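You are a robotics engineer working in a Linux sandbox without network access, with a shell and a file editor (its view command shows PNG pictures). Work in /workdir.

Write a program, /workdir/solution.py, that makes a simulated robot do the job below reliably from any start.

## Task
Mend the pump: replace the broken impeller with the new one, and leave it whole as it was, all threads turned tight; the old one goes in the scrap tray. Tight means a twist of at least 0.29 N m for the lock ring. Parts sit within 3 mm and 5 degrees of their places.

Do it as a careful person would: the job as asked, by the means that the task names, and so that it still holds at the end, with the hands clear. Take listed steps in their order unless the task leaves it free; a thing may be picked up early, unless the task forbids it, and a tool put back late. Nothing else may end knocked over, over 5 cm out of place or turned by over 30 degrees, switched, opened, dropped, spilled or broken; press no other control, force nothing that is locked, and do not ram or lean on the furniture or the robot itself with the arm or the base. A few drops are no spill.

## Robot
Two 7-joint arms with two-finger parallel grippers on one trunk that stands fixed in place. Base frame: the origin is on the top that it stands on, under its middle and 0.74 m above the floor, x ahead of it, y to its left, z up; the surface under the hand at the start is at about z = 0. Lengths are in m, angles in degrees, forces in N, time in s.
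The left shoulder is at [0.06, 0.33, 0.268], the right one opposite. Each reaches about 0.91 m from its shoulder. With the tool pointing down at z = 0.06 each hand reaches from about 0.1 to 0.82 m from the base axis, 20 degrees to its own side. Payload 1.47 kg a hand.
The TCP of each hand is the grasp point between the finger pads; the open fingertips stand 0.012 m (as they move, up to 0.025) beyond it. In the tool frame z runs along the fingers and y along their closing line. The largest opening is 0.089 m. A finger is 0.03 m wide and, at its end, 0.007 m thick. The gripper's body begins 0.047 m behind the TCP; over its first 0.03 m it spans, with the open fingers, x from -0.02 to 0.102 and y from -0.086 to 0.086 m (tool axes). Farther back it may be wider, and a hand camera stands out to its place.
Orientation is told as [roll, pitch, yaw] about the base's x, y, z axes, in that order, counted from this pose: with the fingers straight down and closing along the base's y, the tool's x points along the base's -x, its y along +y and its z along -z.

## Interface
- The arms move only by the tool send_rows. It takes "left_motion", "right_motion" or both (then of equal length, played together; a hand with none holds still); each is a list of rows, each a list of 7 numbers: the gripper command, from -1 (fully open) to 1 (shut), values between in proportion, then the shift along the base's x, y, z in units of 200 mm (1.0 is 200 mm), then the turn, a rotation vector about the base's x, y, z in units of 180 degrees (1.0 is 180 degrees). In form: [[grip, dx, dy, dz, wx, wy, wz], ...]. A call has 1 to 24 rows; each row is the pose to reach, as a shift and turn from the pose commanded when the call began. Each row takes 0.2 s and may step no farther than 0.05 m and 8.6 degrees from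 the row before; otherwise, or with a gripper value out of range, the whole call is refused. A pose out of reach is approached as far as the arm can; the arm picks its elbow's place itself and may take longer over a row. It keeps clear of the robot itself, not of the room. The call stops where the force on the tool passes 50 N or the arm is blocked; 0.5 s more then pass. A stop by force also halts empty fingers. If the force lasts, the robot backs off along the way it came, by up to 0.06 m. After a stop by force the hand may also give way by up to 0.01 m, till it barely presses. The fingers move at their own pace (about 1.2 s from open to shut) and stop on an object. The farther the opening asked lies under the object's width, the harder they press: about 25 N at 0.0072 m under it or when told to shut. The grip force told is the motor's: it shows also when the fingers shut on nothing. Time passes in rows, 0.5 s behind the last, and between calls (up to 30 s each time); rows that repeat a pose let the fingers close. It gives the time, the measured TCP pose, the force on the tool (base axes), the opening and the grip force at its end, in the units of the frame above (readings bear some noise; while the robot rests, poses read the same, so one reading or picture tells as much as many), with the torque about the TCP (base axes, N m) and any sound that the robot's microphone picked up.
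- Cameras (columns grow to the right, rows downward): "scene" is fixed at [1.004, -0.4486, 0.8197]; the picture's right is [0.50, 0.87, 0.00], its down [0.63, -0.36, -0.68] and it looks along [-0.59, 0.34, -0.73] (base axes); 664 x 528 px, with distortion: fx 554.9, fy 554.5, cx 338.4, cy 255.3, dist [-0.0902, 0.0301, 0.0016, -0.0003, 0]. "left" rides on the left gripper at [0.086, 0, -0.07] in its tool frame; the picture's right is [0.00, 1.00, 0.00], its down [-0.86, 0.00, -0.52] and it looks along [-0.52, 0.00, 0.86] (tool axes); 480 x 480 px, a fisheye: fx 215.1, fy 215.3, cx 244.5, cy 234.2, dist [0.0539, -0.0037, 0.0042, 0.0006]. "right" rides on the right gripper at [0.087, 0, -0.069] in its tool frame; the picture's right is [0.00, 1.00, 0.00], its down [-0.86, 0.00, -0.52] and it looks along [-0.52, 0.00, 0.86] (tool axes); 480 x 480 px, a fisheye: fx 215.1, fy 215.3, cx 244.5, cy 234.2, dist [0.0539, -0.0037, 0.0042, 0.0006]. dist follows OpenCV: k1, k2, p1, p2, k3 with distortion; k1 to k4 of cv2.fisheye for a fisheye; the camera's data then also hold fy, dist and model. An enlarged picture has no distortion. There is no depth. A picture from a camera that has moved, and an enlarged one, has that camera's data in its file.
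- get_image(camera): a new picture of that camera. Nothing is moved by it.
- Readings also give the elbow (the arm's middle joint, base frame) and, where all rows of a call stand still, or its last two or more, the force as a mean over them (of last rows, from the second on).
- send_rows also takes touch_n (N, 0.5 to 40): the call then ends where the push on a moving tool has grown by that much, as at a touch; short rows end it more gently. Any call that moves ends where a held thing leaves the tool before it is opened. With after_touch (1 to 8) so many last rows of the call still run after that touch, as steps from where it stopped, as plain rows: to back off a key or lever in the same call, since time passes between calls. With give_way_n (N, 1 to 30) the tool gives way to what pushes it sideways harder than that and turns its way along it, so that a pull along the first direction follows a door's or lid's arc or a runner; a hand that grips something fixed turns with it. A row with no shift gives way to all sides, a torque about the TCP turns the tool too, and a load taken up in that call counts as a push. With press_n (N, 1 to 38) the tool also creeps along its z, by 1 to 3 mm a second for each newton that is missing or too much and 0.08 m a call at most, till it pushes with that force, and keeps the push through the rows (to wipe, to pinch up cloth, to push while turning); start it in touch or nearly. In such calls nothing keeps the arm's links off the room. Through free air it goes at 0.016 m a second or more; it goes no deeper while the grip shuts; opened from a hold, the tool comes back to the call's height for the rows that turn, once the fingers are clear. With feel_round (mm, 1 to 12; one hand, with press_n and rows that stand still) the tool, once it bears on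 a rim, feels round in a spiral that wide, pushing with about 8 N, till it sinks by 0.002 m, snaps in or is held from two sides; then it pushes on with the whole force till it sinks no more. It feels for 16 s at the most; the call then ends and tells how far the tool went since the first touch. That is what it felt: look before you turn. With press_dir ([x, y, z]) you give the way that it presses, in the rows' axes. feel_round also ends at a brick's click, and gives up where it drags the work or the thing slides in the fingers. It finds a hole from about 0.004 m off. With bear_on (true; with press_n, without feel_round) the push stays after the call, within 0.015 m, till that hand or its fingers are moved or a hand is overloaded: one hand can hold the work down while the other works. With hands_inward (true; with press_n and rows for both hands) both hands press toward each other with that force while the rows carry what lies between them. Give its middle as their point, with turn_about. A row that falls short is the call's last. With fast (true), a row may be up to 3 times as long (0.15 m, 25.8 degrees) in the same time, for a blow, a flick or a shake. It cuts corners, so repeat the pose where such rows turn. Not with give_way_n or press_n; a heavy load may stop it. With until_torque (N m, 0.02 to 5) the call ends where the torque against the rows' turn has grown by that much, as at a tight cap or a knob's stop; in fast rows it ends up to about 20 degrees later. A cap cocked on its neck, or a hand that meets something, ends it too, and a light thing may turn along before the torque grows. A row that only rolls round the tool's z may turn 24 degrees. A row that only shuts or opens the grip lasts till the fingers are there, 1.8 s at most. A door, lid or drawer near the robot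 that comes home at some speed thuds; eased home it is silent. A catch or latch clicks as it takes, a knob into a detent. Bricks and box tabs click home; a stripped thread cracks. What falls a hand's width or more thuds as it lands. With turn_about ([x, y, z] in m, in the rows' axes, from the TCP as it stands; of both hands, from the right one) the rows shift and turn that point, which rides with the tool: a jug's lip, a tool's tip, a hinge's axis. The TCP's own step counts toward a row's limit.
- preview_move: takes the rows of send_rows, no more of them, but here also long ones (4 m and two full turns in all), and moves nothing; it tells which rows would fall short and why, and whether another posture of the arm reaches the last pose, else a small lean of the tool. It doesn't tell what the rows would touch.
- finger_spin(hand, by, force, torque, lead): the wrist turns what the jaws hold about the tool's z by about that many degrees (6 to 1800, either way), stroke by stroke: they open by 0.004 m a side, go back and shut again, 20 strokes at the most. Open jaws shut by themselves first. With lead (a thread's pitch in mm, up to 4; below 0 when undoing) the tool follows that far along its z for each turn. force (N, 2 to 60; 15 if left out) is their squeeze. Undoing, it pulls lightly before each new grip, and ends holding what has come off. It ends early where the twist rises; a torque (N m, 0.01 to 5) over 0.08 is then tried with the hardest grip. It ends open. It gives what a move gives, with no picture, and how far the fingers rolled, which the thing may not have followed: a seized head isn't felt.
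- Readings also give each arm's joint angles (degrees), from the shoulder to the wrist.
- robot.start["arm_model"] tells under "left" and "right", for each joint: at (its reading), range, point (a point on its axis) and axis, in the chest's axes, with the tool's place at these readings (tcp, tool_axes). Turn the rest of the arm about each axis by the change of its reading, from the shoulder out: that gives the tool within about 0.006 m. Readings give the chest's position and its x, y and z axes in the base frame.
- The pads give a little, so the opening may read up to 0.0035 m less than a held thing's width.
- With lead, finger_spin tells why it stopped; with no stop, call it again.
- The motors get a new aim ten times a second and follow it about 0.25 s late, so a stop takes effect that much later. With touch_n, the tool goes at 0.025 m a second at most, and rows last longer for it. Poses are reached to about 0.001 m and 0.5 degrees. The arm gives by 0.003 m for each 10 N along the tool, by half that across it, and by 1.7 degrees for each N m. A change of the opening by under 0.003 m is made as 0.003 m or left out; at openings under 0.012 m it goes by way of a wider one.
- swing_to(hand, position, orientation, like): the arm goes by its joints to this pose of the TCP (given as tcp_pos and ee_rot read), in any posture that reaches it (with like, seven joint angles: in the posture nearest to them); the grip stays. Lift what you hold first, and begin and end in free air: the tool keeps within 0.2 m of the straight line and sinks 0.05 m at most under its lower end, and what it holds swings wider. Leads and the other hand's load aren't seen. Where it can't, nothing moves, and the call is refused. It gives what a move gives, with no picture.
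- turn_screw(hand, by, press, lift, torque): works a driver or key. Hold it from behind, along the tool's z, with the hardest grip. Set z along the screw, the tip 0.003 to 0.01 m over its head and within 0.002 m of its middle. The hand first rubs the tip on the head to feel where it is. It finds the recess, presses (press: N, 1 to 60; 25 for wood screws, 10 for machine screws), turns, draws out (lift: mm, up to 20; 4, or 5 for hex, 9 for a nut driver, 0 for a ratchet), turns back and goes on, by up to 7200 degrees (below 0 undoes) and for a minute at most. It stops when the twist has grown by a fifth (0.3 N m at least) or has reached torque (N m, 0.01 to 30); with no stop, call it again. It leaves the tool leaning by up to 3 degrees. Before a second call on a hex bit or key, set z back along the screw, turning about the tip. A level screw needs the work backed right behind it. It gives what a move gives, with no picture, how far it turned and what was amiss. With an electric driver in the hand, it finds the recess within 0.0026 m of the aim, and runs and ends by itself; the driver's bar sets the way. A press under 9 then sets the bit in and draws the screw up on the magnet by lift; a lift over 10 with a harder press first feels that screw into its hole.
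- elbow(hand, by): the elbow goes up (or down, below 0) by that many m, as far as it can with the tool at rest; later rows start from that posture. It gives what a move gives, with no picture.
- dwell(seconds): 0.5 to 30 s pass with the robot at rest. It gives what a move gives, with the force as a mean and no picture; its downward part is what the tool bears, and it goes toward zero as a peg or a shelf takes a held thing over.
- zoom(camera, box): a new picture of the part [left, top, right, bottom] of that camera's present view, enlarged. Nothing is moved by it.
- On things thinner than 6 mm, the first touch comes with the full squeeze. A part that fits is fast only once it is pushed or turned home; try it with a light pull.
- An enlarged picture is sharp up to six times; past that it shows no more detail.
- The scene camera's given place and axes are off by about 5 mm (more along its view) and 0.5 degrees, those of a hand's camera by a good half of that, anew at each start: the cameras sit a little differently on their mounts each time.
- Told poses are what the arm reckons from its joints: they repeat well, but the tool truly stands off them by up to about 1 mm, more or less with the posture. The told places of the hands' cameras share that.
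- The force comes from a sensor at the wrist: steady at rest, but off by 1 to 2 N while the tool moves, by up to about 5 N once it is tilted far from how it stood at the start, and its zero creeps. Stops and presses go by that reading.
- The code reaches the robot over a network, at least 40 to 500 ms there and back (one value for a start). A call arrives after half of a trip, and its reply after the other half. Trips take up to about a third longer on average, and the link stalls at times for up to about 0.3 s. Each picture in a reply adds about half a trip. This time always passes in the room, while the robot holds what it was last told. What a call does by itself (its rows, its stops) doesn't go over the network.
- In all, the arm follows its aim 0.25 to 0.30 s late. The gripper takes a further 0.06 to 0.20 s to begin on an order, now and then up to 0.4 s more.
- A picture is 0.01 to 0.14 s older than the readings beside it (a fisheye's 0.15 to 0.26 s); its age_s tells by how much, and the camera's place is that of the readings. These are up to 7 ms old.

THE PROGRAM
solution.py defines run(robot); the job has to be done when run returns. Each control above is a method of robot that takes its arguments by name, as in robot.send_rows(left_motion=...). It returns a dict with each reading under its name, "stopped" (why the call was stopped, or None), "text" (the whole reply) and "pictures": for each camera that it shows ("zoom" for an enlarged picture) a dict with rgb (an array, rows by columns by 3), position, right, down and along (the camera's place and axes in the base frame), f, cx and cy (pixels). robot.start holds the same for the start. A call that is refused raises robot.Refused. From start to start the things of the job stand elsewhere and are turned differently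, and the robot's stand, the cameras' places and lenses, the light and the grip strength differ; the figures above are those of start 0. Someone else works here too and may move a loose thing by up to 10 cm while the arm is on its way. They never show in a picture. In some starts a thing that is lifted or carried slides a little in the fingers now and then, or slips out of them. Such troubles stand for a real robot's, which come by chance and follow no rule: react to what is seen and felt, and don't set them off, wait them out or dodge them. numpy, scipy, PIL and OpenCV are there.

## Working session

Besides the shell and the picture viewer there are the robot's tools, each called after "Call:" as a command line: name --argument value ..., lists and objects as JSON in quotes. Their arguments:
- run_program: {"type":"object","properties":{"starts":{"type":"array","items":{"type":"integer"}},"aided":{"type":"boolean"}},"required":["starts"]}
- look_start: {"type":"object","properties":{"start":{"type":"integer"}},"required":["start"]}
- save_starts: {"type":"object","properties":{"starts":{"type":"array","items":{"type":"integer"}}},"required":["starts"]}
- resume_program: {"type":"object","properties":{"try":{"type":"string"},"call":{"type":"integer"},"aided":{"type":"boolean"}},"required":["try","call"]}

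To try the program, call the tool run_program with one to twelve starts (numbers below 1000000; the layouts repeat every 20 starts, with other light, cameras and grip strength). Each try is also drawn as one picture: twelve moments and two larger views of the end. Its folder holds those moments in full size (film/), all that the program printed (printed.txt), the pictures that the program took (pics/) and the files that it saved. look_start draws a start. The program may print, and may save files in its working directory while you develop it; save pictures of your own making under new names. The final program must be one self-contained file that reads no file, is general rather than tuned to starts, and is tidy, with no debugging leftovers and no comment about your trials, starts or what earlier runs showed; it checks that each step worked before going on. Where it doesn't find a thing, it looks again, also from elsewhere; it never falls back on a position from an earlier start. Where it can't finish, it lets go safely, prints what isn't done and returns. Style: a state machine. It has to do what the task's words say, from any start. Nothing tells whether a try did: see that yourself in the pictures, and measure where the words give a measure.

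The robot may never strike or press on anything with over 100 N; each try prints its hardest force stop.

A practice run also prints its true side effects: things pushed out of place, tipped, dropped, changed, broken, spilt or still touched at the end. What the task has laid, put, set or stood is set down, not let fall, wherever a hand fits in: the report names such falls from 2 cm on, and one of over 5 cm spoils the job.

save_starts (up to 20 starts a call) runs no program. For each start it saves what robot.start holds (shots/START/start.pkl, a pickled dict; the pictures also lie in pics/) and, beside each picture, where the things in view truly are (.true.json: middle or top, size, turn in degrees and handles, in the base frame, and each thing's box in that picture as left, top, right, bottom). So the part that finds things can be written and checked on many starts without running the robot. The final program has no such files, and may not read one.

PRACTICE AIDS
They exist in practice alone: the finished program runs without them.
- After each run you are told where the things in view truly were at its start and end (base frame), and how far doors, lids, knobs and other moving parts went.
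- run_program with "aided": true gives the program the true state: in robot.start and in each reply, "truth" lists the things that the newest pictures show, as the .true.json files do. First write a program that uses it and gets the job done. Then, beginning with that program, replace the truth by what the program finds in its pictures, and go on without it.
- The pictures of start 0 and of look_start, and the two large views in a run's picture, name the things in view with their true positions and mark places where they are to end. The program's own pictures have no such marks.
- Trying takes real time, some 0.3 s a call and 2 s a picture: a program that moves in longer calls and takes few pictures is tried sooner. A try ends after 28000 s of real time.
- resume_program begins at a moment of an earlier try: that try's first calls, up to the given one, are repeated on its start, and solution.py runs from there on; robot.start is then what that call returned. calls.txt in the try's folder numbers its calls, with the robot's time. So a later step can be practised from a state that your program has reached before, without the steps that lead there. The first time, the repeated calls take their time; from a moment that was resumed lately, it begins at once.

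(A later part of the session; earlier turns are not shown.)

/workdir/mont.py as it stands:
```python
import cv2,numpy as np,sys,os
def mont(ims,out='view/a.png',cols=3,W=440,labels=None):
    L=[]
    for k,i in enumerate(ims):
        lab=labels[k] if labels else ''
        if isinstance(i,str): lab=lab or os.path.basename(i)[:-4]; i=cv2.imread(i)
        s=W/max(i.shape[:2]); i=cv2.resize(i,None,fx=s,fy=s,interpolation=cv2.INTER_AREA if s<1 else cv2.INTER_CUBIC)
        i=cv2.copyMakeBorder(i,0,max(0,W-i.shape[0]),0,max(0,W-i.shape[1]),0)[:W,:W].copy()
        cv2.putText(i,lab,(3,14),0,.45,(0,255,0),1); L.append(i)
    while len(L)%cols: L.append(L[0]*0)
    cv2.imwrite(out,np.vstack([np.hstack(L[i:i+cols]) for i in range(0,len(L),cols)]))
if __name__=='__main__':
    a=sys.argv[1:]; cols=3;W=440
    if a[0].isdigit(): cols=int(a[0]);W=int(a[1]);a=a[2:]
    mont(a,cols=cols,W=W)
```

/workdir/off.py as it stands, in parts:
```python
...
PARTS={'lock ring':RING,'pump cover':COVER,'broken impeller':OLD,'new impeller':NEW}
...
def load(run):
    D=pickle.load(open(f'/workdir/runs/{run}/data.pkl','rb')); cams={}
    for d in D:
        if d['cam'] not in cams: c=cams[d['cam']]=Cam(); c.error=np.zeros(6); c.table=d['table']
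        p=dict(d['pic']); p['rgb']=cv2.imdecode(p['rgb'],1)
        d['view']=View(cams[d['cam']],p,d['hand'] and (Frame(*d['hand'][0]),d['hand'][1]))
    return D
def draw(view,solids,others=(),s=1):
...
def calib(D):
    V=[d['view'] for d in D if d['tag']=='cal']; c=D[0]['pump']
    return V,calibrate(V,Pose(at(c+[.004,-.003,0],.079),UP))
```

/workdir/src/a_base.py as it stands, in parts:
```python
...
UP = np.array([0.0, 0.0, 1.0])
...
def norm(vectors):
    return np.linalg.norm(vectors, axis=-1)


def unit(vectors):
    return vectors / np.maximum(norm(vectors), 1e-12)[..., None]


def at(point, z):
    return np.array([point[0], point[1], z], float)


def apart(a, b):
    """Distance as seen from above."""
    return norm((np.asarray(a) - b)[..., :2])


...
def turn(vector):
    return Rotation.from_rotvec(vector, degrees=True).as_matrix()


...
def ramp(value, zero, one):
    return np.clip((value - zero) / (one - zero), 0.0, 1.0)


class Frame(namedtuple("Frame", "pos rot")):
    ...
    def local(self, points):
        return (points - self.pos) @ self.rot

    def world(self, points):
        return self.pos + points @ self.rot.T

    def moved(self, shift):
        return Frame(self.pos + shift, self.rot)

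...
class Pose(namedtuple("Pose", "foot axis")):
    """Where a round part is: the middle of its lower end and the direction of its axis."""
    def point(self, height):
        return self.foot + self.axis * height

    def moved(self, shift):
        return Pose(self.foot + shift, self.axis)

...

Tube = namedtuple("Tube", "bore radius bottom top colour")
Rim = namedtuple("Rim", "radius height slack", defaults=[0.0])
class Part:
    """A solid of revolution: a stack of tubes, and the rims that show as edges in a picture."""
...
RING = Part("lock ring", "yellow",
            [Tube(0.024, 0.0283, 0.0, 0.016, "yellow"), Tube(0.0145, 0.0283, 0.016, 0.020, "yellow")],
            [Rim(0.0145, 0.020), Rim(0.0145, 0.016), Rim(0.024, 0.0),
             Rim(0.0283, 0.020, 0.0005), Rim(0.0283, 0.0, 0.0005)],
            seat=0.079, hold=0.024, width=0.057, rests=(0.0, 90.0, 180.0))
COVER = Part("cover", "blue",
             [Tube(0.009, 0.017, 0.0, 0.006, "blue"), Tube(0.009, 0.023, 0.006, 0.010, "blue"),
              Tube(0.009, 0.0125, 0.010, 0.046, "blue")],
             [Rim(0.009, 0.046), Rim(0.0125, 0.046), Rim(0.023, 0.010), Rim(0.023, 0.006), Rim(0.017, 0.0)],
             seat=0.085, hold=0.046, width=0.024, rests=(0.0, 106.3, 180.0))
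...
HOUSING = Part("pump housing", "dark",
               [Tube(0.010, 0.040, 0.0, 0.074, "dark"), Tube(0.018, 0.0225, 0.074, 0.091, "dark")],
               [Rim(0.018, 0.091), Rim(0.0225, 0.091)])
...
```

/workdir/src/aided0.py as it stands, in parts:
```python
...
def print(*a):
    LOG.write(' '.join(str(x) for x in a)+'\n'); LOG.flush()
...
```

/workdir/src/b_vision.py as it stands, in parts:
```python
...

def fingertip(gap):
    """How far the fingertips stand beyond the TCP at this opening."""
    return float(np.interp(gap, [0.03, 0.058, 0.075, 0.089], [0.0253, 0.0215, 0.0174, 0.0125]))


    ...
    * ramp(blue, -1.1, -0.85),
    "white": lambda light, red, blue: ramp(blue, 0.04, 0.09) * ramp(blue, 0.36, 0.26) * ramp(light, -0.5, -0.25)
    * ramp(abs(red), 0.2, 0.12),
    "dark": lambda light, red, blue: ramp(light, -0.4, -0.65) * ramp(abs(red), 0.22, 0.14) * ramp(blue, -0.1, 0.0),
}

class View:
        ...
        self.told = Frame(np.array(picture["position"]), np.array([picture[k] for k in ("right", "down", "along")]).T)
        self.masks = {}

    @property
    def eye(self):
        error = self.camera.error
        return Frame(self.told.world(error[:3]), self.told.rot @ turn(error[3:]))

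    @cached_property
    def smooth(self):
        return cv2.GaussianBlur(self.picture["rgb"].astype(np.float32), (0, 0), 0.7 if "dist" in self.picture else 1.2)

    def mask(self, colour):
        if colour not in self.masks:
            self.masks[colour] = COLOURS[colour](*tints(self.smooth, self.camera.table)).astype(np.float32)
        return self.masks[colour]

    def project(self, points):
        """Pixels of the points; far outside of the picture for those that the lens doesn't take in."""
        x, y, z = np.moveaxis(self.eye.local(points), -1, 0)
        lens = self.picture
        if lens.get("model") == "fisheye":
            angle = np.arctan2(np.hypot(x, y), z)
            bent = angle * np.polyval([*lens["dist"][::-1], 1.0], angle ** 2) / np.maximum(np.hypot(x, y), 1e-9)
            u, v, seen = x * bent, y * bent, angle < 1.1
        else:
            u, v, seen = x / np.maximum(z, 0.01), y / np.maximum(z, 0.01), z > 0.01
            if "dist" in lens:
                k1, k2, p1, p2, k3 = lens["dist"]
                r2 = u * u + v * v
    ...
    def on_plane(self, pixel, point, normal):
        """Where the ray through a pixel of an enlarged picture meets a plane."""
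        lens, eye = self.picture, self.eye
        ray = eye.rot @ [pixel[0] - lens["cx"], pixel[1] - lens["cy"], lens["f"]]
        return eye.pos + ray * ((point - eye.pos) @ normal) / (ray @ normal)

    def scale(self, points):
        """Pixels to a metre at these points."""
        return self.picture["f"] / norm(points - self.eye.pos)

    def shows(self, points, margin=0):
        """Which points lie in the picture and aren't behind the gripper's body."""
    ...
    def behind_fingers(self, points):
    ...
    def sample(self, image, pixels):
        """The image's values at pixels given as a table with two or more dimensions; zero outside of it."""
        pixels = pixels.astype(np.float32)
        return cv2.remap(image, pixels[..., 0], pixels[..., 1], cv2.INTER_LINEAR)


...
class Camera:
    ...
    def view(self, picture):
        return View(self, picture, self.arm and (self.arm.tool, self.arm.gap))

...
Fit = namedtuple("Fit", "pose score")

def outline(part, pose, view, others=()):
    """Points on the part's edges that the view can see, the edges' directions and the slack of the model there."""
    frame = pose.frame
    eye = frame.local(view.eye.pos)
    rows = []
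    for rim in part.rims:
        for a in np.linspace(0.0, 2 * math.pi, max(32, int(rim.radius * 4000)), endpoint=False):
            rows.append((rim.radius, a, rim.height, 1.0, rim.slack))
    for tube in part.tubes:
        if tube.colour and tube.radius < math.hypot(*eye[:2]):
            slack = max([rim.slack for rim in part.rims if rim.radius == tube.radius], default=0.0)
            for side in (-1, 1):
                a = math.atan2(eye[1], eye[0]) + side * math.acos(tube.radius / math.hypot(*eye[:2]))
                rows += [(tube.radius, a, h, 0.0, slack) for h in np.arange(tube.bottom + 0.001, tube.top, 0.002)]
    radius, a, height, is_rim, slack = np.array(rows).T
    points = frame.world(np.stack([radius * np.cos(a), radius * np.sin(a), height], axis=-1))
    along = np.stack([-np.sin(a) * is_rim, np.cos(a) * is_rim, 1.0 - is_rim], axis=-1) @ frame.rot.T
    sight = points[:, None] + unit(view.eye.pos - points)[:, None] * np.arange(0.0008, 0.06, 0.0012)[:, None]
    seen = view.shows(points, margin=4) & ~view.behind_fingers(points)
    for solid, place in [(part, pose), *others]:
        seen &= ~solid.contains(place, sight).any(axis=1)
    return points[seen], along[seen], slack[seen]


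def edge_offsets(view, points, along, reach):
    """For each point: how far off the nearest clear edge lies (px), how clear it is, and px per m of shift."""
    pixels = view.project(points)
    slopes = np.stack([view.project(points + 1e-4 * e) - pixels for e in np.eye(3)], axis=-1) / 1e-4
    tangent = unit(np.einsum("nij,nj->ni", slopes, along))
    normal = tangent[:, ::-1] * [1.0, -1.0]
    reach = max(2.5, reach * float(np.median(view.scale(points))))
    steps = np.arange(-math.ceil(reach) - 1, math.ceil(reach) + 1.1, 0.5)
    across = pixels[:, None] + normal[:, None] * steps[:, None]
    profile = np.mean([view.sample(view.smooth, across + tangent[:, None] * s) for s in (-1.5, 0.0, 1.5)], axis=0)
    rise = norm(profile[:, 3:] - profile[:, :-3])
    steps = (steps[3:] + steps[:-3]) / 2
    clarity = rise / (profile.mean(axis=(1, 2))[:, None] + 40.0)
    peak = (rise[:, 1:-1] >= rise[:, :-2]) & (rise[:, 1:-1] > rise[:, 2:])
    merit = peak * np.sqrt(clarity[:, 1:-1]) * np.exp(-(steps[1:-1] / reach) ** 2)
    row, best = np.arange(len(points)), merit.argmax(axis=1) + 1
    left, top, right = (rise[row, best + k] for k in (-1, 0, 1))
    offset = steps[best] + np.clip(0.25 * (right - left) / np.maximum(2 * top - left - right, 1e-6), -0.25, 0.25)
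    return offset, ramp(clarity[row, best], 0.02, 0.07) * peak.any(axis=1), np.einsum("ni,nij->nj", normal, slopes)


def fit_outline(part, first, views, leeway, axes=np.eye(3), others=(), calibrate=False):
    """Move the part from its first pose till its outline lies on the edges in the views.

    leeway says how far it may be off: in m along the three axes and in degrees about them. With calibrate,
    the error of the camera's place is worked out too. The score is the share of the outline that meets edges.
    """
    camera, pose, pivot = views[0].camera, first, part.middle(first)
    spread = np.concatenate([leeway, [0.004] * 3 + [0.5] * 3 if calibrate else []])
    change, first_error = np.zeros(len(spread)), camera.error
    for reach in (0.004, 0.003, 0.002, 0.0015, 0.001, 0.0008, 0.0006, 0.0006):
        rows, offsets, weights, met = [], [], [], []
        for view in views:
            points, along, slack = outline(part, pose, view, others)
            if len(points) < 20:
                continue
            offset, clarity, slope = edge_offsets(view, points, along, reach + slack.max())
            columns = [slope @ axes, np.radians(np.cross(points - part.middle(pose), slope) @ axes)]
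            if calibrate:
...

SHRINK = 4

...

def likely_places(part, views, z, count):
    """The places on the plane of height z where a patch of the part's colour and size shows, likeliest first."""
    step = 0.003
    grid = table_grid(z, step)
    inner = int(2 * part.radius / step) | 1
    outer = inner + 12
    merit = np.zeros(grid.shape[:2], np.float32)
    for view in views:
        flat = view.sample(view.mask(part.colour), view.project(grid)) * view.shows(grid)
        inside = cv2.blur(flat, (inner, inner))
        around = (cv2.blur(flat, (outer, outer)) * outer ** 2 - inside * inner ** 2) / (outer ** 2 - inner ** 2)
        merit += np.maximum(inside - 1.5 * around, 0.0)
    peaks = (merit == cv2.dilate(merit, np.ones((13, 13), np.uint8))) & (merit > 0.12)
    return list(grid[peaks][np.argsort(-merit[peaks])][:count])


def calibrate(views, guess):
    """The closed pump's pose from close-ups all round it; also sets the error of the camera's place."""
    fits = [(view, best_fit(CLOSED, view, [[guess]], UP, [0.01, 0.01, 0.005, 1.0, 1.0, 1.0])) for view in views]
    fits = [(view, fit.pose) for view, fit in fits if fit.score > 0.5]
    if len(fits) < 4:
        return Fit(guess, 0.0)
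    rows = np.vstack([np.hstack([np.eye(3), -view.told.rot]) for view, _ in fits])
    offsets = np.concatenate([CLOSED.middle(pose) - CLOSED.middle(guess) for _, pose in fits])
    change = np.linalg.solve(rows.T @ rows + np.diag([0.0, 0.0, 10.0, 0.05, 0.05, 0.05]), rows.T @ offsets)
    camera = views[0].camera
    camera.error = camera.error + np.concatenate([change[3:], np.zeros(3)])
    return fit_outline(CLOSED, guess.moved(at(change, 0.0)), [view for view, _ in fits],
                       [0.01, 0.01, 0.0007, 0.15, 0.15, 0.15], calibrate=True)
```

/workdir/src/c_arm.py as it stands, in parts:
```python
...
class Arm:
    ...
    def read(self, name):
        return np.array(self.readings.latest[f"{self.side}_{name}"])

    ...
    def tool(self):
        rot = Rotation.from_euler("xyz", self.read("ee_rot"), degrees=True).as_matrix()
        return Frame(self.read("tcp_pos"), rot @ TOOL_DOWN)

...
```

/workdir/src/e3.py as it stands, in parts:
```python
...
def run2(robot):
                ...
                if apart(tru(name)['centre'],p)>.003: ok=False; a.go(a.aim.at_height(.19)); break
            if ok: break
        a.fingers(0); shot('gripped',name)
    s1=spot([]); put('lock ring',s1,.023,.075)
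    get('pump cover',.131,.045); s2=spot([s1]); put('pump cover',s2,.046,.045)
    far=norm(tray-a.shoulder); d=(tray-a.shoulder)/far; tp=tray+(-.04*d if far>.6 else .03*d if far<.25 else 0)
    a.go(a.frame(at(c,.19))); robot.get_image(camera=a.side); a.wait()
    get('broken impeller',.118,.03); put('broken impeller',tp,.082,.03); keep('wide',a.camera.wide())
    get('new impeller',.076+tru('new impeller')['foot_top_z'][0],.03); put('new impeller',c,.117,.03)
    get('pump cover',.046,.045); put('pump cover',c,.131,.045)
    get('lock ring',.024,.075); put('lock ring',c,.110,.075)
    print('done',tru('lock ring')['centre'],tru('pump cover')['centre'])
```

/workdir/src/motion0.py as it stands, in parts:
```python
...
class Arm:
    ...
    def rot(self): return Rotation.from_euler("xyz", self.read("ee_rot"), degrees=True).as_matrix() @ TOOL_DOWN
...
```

View /workdir/view/a.png

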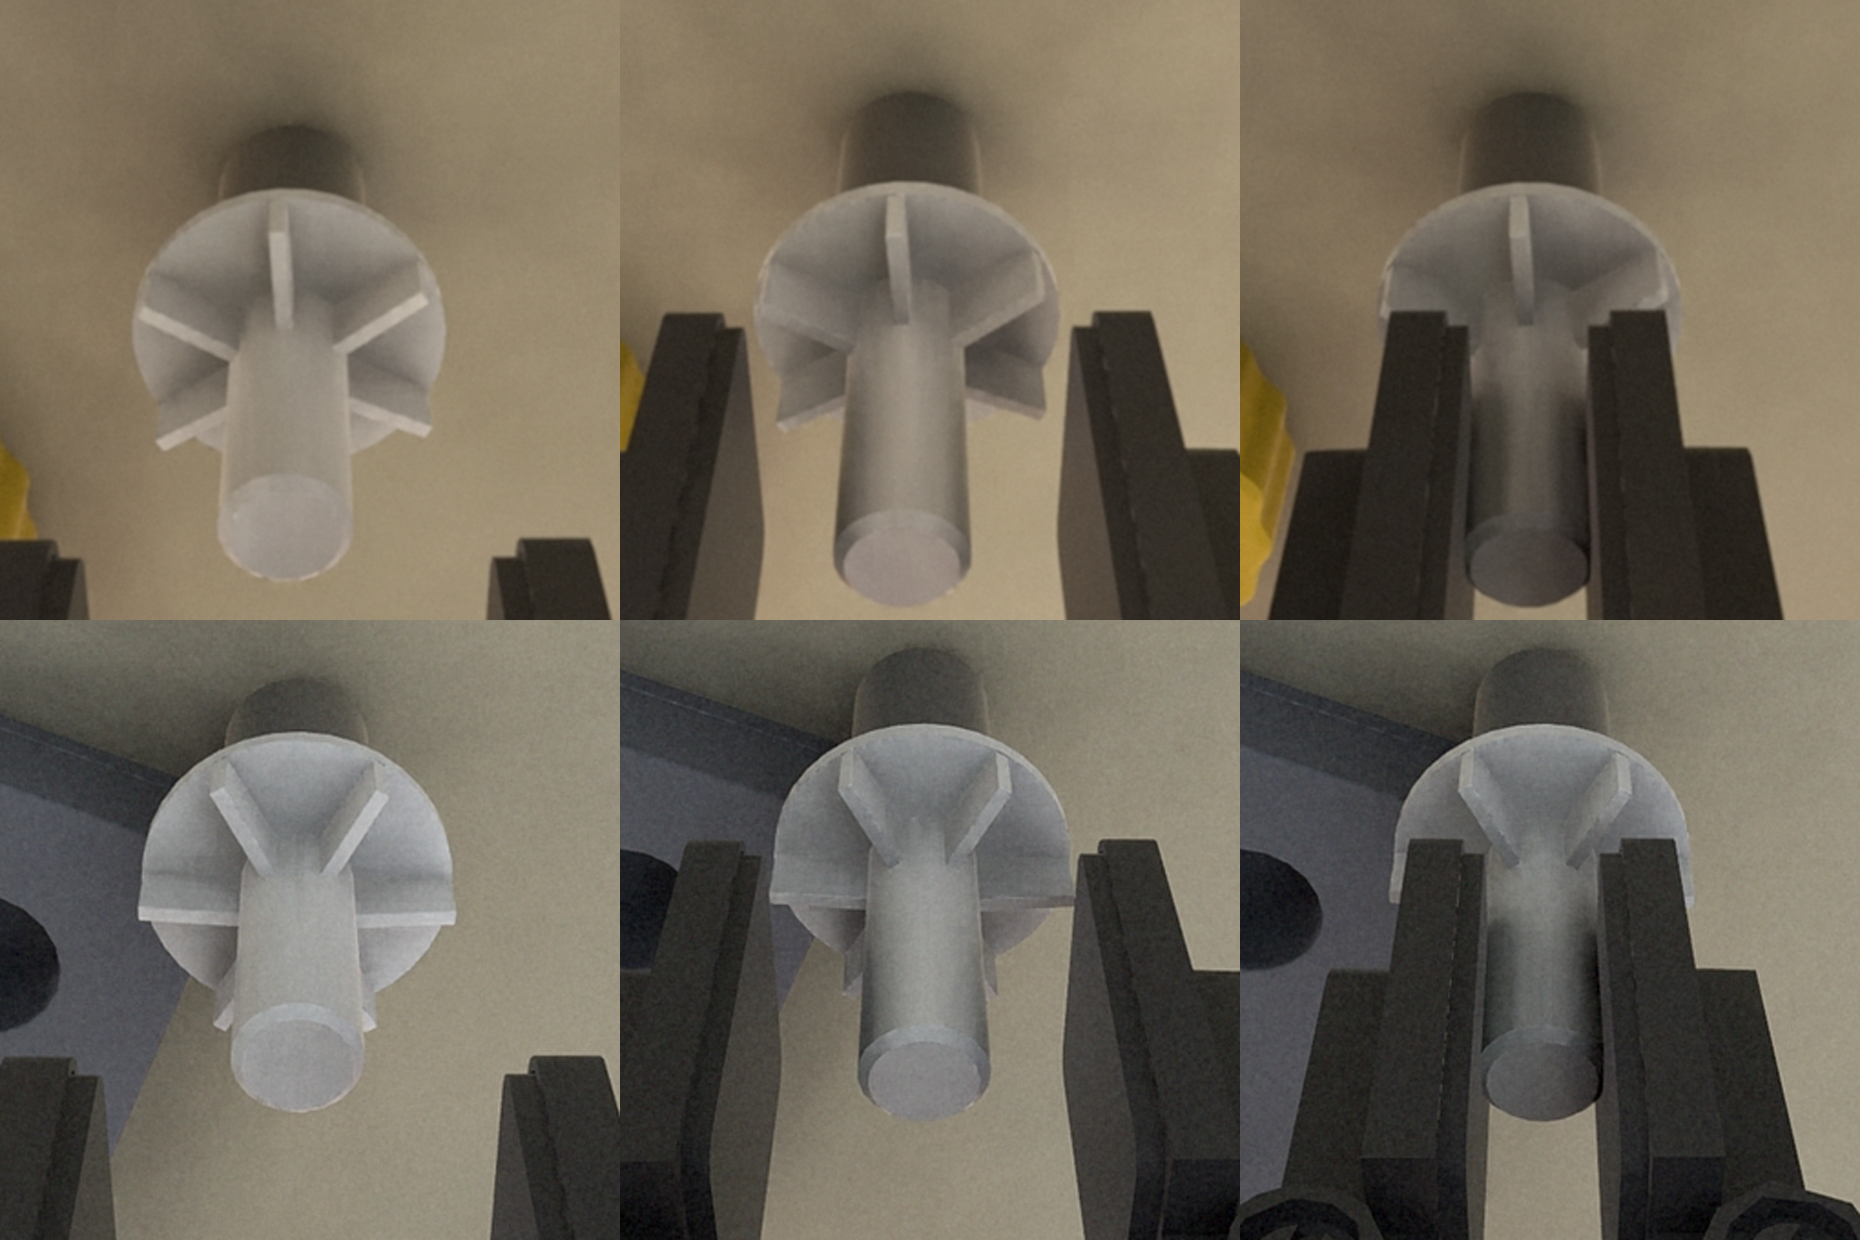

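```bash
cd /workdir && cat > /tmp/t3.py <<'E'
import sys; sys.path.insert(0,'/workdir')
from off import *
which=sys.argv[1]
items=[]
for run in ['017_start0','017_start3','017_start8','017_start14']:
    D=load(run); V,f=calib(D); off=f.pose.foot-at(D[0]['pump'],.079)
    for d in D:
        if d['tag'] in('stand','after','gripped','held') and which in d['name'] and d['truth']['tilt']==0:
            tc=np.array(d['truth']['centre']); part=PARTS[d['name']]
            if apart(tc,d['view'].hand[0].pos)>.01: continue
            z0=d['truth']['foot_top_z'][0]
            items.append(dict(v=d['view'],key=(run,d['name'],tuple(tc),d['tag'] if d['tag'] in('held','gripped') else ''),held=d['tag']=='held',pose=Pose(at(tc+off,z0),UP),others=[(HOUSING,Pose(at(f.pose.foot,0),UP))],tag=d['tag']))
rims={'imp':[[.009,.001],[.0165,.035],[.0165,.0363],[.006,.068],[.005,.069]],'cover':[list(r[:2]) for r in COVER.rims],'ring':[list(r[:2]) for r in RING.rims]}[which]
def make(r):
    if which=='imp':
        return Part('i','white',[Tube(0,r[0][0],r[0][1],r[1][1],'dark'),Tube(0,r[1][0],r[1][1],r[2][1],'white'),Tube(0,.013,r[2][1],.044,None),Tube(0,r[3][0],.044,r[3][1],'white'),Tube(0,r[4][0],r[3][1],r[4][1],None)],[Rim(*x) for x in r])
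    if which=='cover':
        return Part('c','blue',[Tube(r[0][0],r[4][0],r[4][1],r[3][1],'blue'),Tube(r[0][0],min(r[2][0],r[3][0]),r[3][1],r[2][1],'blue'),Tube(r[0][0],r[1][0],r[2][1],min(r[0][1],r[1][1]),'blue')],[Rim(*x) for x in r])
    return Part('r','yellow',[Tube(.024,min(r[3][0],r[4][0]),r[4][1],r[1][1],'yellow'),Tube(max(r[0][0],r[1][0]),min(r[3][0],r[4][0]),r[1][1],min(r[0][1],r[3][1]),'yellow')],[Rim(*x,s.slack) for x,s in zip(r,RING.rims)])
keys=sorted({i['key'] for i in items}); r0=np.array(rims)
for it in range(7):
    part=make(rims); n=2*len(rims); N=n+3*len(keys); H=np.zeros((N,N)); g=np.zeros(N); sc=[]; cnt=np.zeros(len(rims))
    for i in items:
        if it==0:
            fs=[fit_outline(part,i['pose'].moved([dx,dy,0]),[i['v']],[.002,.002,.0005,.1,.1,.1],others=i['others']) for dx in(-.001,.001) for dy in (-.001,.001)]
            i['pose']=Pose(at(max(fs,key=lambda f:f.score).pose.foot,i['pose'].foot[2]),UP); i['z0']=i['pose'].foot[2]
    if it==0:
        for k in keys:
            m=np.median([i['pose'].foot for i in items if i['key']==k],0)
            for i in items:
                if i['key']==k: i['pose']=Pose(m,UP)
    for i in items:
        P,A,sl=outline(part,i['pose'],i['v'],i['others'])
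        o,c,s=edge_offsets(i['v'],P,A,.0008+sl.max()); L=P-i['pose'].foot; rad=np.hypot(L[:,0],L[:,1]); J=np.zeros((len(P),N))
        for k,(r,h) in enumerate(rims):
            m=(abs(rad-r)<1e-6)&(abs(L[:,2]-h)<1e-6); J[m,2*k]=(s*unit(L*[1,1,0])).sum(1)[m]; J[m,2*k+1]=s[m,2]; cnt[k]+=c[m].sum()
            m=(abs(rad-r)<1e-6)&(abs(A[:,2])>.5); J[m,2*k]=(s*unit(L*[1,1,0])).sum(1)[m]
        j=n+3*keys.index(i['key']); J[:,j:j+3]=s; nz=np.hypot(.6,sl*i['v'].scale(P)); w=c/(1+(o/2/nz)**2)**2/(3*nz)**2; H+=J.T@(J*w[:,None]); g+=J.T@(w*o); sc.append((c*(abs(o)<2*nz)).mean())
        sz=.0008 if i['held'] else .00025; H[j+2,j+2]+=sz**-2; g[j+2]+=(i['z0']-i['pose'].foot[2])/sz**2
    H[np.arange(N),np.arange(N)]+=.001**-2; g[:n]+=(r0-rims).ravel()/.001**2
    x=np.linalg.solve(H,g); rims=(np.array(rims)+x[:n].reshape(-1,2)).tolist()
    for i in items: j=n+3*keys.index(i['key']); i['pose']=i['pose'].moved(x[j:j+3])
    print(it,np.array(rims).ravel()*1000,np.mean(sc).round(3),cnt.astype(int))
print(np.sqrt(np.diag(np.linalg.inv(H)))[:n]*1000)
E
for w in imp cover ring; do python3 /tmp/t3.py $w | tail -3; done
```

```text
5 [ 9.05  0.85 16.55 33.5  16.64 35.56  6.06 67.74  5.04 68.82] 0.672 [ 653 1332 1747 1439 1398]
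6 [ 9.05  0.82 16.54 33.44 16.64 35.58  6.06 67.75  5.04 68.83] 0.68 [ 652 1323 1744 1444 1402]
[0.03 0.15 0.03 0.12 0.02 0.11 0.01 0.08 0.01 0.08]
5 [ 8.92 45.9  12.59 45.86 23.29  9.74 23.22  5.51 17.    0.  ] 0.883 [2197 2510 3110 2319    0]
6 [ 8.92 45.9  12.59 45.86 23.29  9.74 23.22  5.52 17.    0.  ] 0.884 [2197 2509 3114 2321    0]
[0.01 0.06 0.01 0.06 0.01 0.07 0.02 0.09 1.   1.  ]
5 [14.5  19.68 14.5  15.69 23.82 -0.04 28.48 18.67 28.71  0.33] 0.926 [2713 1485  790 4871 2354]
6 [14.5  19.68 14.5  15.69 23.82 -0.05 28.5  18.65 28.71  0.34] 0.925 [2712 1486  789 4862 2347]
[0.01 0.07 0.03 0.08 0.19 0.19 0.03 0.08 0.06 0.19]
```

```bash
cd /workdir && python3 - <<'E'
s=open('src/a_base.py').read()
a=s.index('Tube = namedtuple')
s=s[:a]+'''Tube = namedtuple("Tube", "bore radius bottom top smooth", defaults=[True])
Rim = namedtuple("Rim", "radius height slack", defaults=[0.0])


class Part:
    """A solid of revolution: a stack of tubes, and the rims that show as edges in a picture."""

    def __init__(self, name, colour, tubes, rims, coloured_from=0.0, seat=0.0, hold=0.0, width=0.0, rests=(0.0,)):
        self.name, self.colour, self.tubes, self.rims = name, colour, tubes, rims
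        self.height = max(tube.top for tube in tubes)
        self.radius = max(tube.radius for tube in tubes)
        self.coloured = [tube for tube in tubes if tube.bottom >= coloured_from]
        self.seat = seat      # height of its foot in the pump
        self.hold = hold      # height of the TCP over its foot in a good grip
        self.width = width    # opening of the fingers in that grip
        self.rests = rests    # tilts at which it stays put on a table

    def middle(self, pose):
        return pose.point(self.height / 2)

    def lowest(self, pose):
        level = math.hypot(*pose.axis[:2])
        return min(pose.point(h)[2] - tube.radius * level for tube in self.tubes for h in (tube.bottom, tube.top))

    def contains(self, pose, points):
        height = (points - pose.foot) @ pose.axis
        radius = norm(points - pose.foot - height[..., None] * pose.axis)
        skin = 0.0003
        return np.any([(radius >= t.bore + skin * (t.bore > 0)) & (radius < t.radius - skin)
                       & (height > t.bottom) & (height < t.top) for t in self.tubes], axis=0)

    def resting(self, point, floor, tilt=0.0, bearing=0.0):
        """The pose in which it rests on a floor of that height with its middle over the point."""
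        axis = turn(UP * bearing) @ turn([0.0, tilt, 0.0]) @ UP
        pose = Pose(at(point, 0.0) - axis * self.height / 2, axis)
        return pose.moved(UP * (floor - self.lowest(pose)))


def impeller(name, colour):
    """A dark rotor, a disc with vanes and a stem with a chamfered end."""
    tubes = [Tube(0.0, 0.008, 0.0, 0.001, False), Tube(0.0, 0.00905, 0.001, 0.0336),
             Tube(0.0, 0.0166, 0.0336, 0.0357), Tube(0.0, 0.013, 0.0357, 0.043, False),
             Tube(0.0, 0.00605, 0.043, 0.0679), Tube(0.0, 0.005, 0.0679, 0.069, False)]
    rims = [Rim(0.00905, 0.001), Rim(0.0166, 0.0336), Rim(0.0166, 0.0357), Rim(0.00605, 0.0679), Rim(0.00505, 0.069)]
    return Part(name, colour, tubes, rims, coloured_from=0.033, seat=0.040, hold=0.076, width=0.012, rests=(0.0, 77.0))


RING = Part("lock ring", "yellow",
            [Tube(0.0239, 0.0286, 0.0, 0.016), Tube(0.0145, 0.0286, 0.016, 0.019), Tube(0.0145, 0.0275, 0.019, 0.020, False)],
            [Rim(0.0145, 0.020), Rim(0.0145, 0.016), Rim(0.0239, 0.0),
             Rim(0.0286, 0.019, 0.0005), Rim(0.0286, 0.0005, 0.0005)],
            seat=0.079, hold=0.024, width=0.057, rests=(0.0, 90.0, 180.0))
COVER = Part("cover", "blue",
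             [Tube(0.0089, 0.017, 0.0, 0.0057), Tube(0.0089, 0.0232, 0.0057, 0.0099), Tube(0.0089, 0.0126, 0.0099, 0.046)],
             [Rim(0.0089, 0.046), Rim(0.0126, 0.046), Rim(0.0232, 0.0099), Rim(0.0232, 0.0057), Rim(0.017, 0.0)],
             seat=0.085, hold=0.046, width=0.024, rests=(0.0, 106.4, 180.0))
OLD = impeller("broken impeller", "brown")
NEW = impeller("new impeller", "white")
HOUSING = Part("pump housing", None, [Tube(0.010, 0.040, 0.0, 0.074), Tube(0.018, 0.0225, 0.074, 0.091)], [])
CLOSED = Part("closed pump", "yellow", RING.tubes + [Tube(0.0089, 0.0126, 0.016, 0.052)],
              RING.rims + [Rim(0.0089, 0.052), Rim(0.0126, 0.052)], seat=RING.seat)
CLOSED.coloured = RING.tubes
'''
open('src/a_base.py','w').write(s)

s=open('src/b_vision.py').read()
s=s.replace('''    "white": lambda light, red, blue: ramp(blue, 0.04, 0.09) * ramp(blue, 0.36, 0.26) * ramp(light, -0.5, -0.25)
    * ramp(abs(red), 0.2, 0.12),
    "dark": lambda light, red, blue: ramp(light, -0.4, -0.65) * ramp(abs(red), 0.22, 0.14) * ramp(blue, -0.1, 0.0),
''','''    "white": lambda light, red, blue: ramp(blue, 0.03, 0.08) * ramp(blue, 0.36, 0.26) * ramp(light, -0.85, -0.05)
    * ramp(abs(red), 0.22, 0.14),
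''')
s=s.replace('''    def mask(self, colour):''','''    @cached_property
    def edge_maps(self):
        """For each of a few directions, how clear an edge across it runs near each pixel of the shrunken picture."""
        gx, gy = (cv2.Sobel(self.smooth, cv2.CV_32F, *order, scale=0.125) for order in ((1, 0), (0, 1)))
        level = cv2.blur(self.smooth.mean(axis=-1), (15, 15)) + 40.0
        maps = []
        for a in np.arange(DIRECTIONS) * math.pi / DIRECTIONS:
            across, along = norm(gx * math.cos(a) + gy * math.sin(a)), norm(gy * math.cos(a) - gx * math.sin(a))
            clear = cv2.GaussianBlur(ramp((across - 1.8 * along) / level, 0.008, 0.03).astype(np.float32), (0, 0), 1.0)
            near = cv2.GaussianBlur(cv2.dilate(clear, np.ones((3, 3), np.uint8)), (0, 0), 1.5)
            maps.append(cv2.resize(near, None, fx=1 / SHRINK, fy=1 / SHRINK, interpolation=cv2.INTER_AREA))
        return maps

    def mask(self, colour):''')
s=s.replace('''def fingertip(gap):''','''SHRINK = 3
DIRECTIONS = 8


def fingertip(gap):''')
a=s.index('def outline('); b=s.index('def edge_offsets')
s=s[:a]+'''def unhidden(points, view, solids):
    """Which of the points the view sees past the hand and the solids (parts with poses)."""
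    sight = points[:, None] + unit(view.eye.pos - points)[:, None] * np.arange(0.0008, 0.06, 0.0012)[:, None]
    seen = view.shows(points, margin=4) & ~view.behind_fingers(points)
    for part, pose in solids:
        seen &= ~part.contains(pose, sight).any(axis=1)
    return seen


def outline(part, pose, view, others=()):
    """Points on the part's edges that the view can see, the edges' directions and the slack of the model there."""
    frame = pose.frame
    eye = frame.local(view.eye.pos)
    rows = []
    for rim in part.rims:
        for a in np.linspace(0.0, 2 * math.pi, max(24, int(rim.radius * 4000)), endpoint=False):
            rows.append((rim.radius, a, rim.height, 1.0, rim.slack))
    for tube in part.tubes:
        if tube.smooth and tube.radius < math.hypot(*eye[:2]):
            slack = max([rim.slack for rim in part.rims if rim.radius == tube.radius], default=0.0)
            for side in (-1, 1):
                a = math.atan2(eye[1], eye[0]) + side * math.acos(tube.radius / math.hypot(*eye[:2]))
                rows += [(tube.radius, a, h, 0.0, slack) for h in np.arange(tube.bottom + 0.001, tube.top, 0.002)]
    radius, a, height, is_rim, slack = np.array(rows).T
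    points = frame.world(np.stack([radius * np.cos(a), radius * np.sin(a), height], axis=-1))
    along = np.stack([-np.sin(a) * is_rim, np.cos(a) * is_rim, 1.0 - is_rim], axis=-1) @ frame.rot.T
    seen = unhidden(points, view, [(part, pose), *others])
    return points[seen], along[seen], slack[seen]


def colour_share(part, pose, view, others=()):
    """How much of the part's visible surface has its colour."""
    a = np.linspace(0.0, 2 * math.pi, 24, endpoint=False)
    circle = np.stack([np.cos(a), np.sin(a), 0 * a], axis=-1)
    points = pose.frame.world(np.vstack([circle * (tube.radius - 0.002) + UP * (tube.bottom + tube.top) / 2
                                         for tube in part.coloured]))
    points = points[unhidden(points, view, others)]
    return float(view.sample(view.mask(part.colour), view.project(points)[None]).mean()) if len(points) else 0.0


'''+s[b:]
a=s.index('SHRINK = 4'); b=s.index('def likely_places')
s=s[:a]+'''def slide_to_edges(part, pose, view, normal, reach, others):
    """Slide the part by up to reach, in the plane with that normal, to where its outline and colour suit the view."""
    points, along, _ = outline(part, pose, view, others)
    if len(points) < 20:
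        return Fit(pose, 0.0)
    middle = part.middle(pose)
    pixels = view.project(points)
    du, dv = (view.project(points + 1e-4 * along) - pixels).T
    directions = np.round(np.arctan2(-du, dv) * DIRECTIONS / math.pi).astype(int) % DIRECTIONS
    span = int(reach * view.scale(middle) / SHRINK) + 1

    def gather(images, spots):
        cells = np.clip(spots // SHRINK, 0, len(images[0]) - 2 * span - 1).astype(int)
        return sum(image[v:v + 2 * span + 1, u:u + 2 * span + 1] for image, (u, v) in zip(images, cells)) / len(cells)

    maps = [np.pad(image, span) for image in view.edge_maps]
    colour = np.pad(cv2.blur(view.mask(part.colour), (11, 11))[1::SHRINK, 1::SHRINK], span)
    coloured = (points - pose.foot) @ pose.axis > part.coloured[0].bottom - 1e-4
    merit = gather([maps[d] for d in directions], pixels + 0.5)
    if coloured.any():
        merit *= 0.5 + 0.5 * ramp(gather([colour] * coloured.sum(), pixels[coloured] + 0.5), 0.0, 0.3)
    _, score, _, best = cv2.minMaxLoc(merit)
    pixel = view.project(middle) + (np.array(best) - span) * SHRINK
    return Fit(pose.moved(view.on_plane(pixel, middle, normal) - middle), score)


def best_fit(part, view, groups, leeway, reach, axes=np.eye(3), others=()):
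    """The best pose out of groups of guesses, which may be off by reach across the third of the axes.

    The likeliest guess of each group is fitted to the edges; a fit in the wrong colour doesn't count.
    """
    best = Fit(None, 0.0)
    for guesses in groups:
        rough = max((slide_to_edges(part, guess, view, axes[:, 2], reach, others) for guess in guesses),
                    key=lambda fit: fit.score)
        if rough.score > 0.15:
            rough = slide_to_edges(part, rough.pose, view, axes[:, 2], 0.004, others)
            pose, score = fit_outline(part, rough.pose, [view], leeway, axes, others)
            score *= float(ramp(colour_share(part, pose, view, others), 0.05, 0.25))
            best = max(best, Fit(pose, score), key=lambda fit: fit.score)
    return best


'''+s[b:]
s=s.replace("best_fit(CLOSED, view, [[guess]], UP, [0.01, 0.01, 0.005, 1.0, 1.0, 1.0])","best_fit(CLOSED, view, [[guess]], [0.01, 0.01, 0.005, 1.0, 1.0, 1.0], 0.02)")
s=s.replace("for reach in (0.004, 0.003, 0.002, 0.0015, 0.001, 0.0008, 0.0006, 0.0006):","for reach in (0.002, 0.002, 0.0015, 0.0015, 0.001, 0.0008, 0.0006, 0.0006):")
open('src/b_vision.py','w').write(s)
E
cat > /tmp/t1.py <<'E'
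import sys; sys.path.insert(0,'/workdir')
from off import *
import time,collections
ims=[]; S=collections.defaultdict(list); rng=np.random.default_rng(0)
for run in ['017_start0','017_start3','017_start8','017_start14']:
    D=load(run); c=D[0]['pump']; t=time.time()
    V,f=calib(D); off=f.pose.foot-at(c,.079); print(run,'pump err',off*1000,'tilt',round(f.pose.tilt,2),'score',round(f.score,2),'cam',V[0].camera.error*[1000,1000,1000,1,1,1],round(time.time()-t,2))
    for d in D:
        if d['tag'] not in('stand','gripped','held','after','far'): continue
        part=PARTS[d['name']]; v=d['view']; tool=v.hand[0]; tc=np.array(d['truth']['centre'])+off; t=time.time()
        others=[(HOUSING,Pose(at(f.pose.foot,0),UP))]
        if d['tag'] in('held','gripped'):
            guess=Pose(tc-UP*part.height/2+tool.rot@(rng.uniform(-1,1,3)*[.003,.001,.007]),UP)
            g=best_fit(part,v,[[guess]],[.001,.005,.005,3,1,1],.015,tool.rot[:,[1,2,0]],others)
        else:
            guess=Pose(tc-UP*part.height/2+rng.uniform(-1,1,3)*[.015,.015,.003],UP)
            g=best_fit(part,v,[[guess]],[.01,.01,.005,3,3,3],.03,others=others)
        if g.pose is None: print(d['tag'],d['name'],'NONE'); ims.append((draw(v,[]),d['tag']+' none')); continue
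        e=(part.middle(g.pose)-tc)*1000; col=colour_share(part,g.pose,v,others)
        S[d['name'],d['tag']].append([*(e@tool.rot),(g.pose.axis@tool.rot)[0]*57.3,g.score,col,time.time()-t])
        if g.score<.55 or norm(e)>2.5: ims.append((draw(v,[(part,g.pose)],others),f"{d['tag']} {g.score:.2f} c{col:.2f} {e}"))
for k,v in sorted(S.items()): print(f'{k[0][:9]:9s} {k[1]:7s}',len(v),np.median(v,0),np.std(v,0)[:4],np.min(v,0)[4:6])
print(len(ims))
mont([i for i,_ in ims[:15]],cols=5,W=380,labels=[l for _,l in ims])
E
python3 /tmp/t1.py
```

```text
017_start0 pump err [-0.44 -0.04  0.09] tilt 0.08 score 0.94 cam [ 0.14  4.   -1.18 -0.51  0.42  0.34] 1.02
017_start3 pump err [ 0.58 -0.21  0.03] tilt 0.04 score 0.92 cam [-0.29 -0.29 -0.87 -0.72 -0.13 -0.08] 0.99
017_start8 pump err [0.48 0.91 0.03] tilt 0.04 score 0.88 cam [-3.79 -2.58  0.53 -0.39  0.12 -0.24] 0.96
stand pump cover NONE
gripped pump cover NONE
017_start14 pump err [-1.02 -1.02 -0.02] tilt 0.02 score 0.9 cam [ 1.65 -3.83  1.72 -0.   -0.08  0.04] 0.91
broken im after   4 [-0.55 -0.08  1.11  0.13  0.72  1.    0.12] [0.12 0.3  0.08 0.16] [0.71 1.  ]
broken im gripped 4 [-1.73 -0.27  1.51  0.18  0.78  0.71  0.11] [1.68 0.64 2.31 2.59] [0.65 0.52]
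broken im held    12 [-0.46 -0.25  0.27 -0.09  0.83  0.81  0.11] [0.25 0.38 0.35 0.18] [0.75 0.64]
broken im stand   12 [ 0.13 -0.16 -0.31 -0.03  0.78  0.95  0.11] [3.18 3.19 2.48 0.46] [0.27 0.41]
lock ring after   8 [-0.68 -0.23  0.8  -0.13  0.88  0.9   0.12] [0.59 0.28 0.71 0.54] [0.79 0.79]
lock ring gripped 4 [-0.24  0.    0.06 -0.    0.98  0.96  0.12] [0.23 0.27 0.14 0.06] [0.96 0.9 ]
lock ring held    24 [-0.1  -0.16  0.11  0.32  0.94  0.98  0.12] [0.33 0.22 0.33 0.34] [0.79 0.9 ]
lock ring stand   14 [-0.59 -0.35  0.29 -0.04  0.97  0.99  0.13] [0.47 0.35 0.71 0.18] [0.95 0.96]
new impel after   4 [-0.31 -0.32  0.15  0.24  0.78  0.79  0.11] [0.42 0.14 0.52 0.12] [0.76 0.73]
new impel far     12 [-0.8  -0.26  0.65  0.22  0.75  0.98  0.1 ] [0.62 0.8  1.   0.13] [0.66 0.86]
new impel gripped 4 [-0.58 -0.16  0.86 -0.19  0.71  0.26  0.11] [0.21 0.19 0.15 0.09] [0.2  0.11]
new impel held    12 [-0.35  0.03  0.31  0.03  0.65  0.25  0.11] [0.77 0.23 1.04 1.22] [0.28 0.12]
new impel stand   12 [-0.39 -0.18  0.38  0.08  0.73  0.93  0.12] [0.32 0.24 0.26 0.12] [0.66 0.66]
pump cove after   8 [-0.17  0.   -0.28  0.18  0.86  0.93  0.12] [0.64 0.61 0.62 0.25] [0.34 0.88]
pump cove gripped 7 [ 0.06 -0.31 -0.39  0.11  0.94  0.99  0.12] [0.72 0.2  0.38 0.36] [0.49 0.96]
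pump cove held    24 [-0.03 -0.08 -0.16  0.19  0.94  1.    0.12] [1.13 0.28 2.09 1.13] [0.45 0.96]
pump cove stand   25 [-0.   -0.07 -0.2   0.19  0.91  0.96  0.12] [0.29 0.25 0.21 0.12] [0.84 0.91]
21
```

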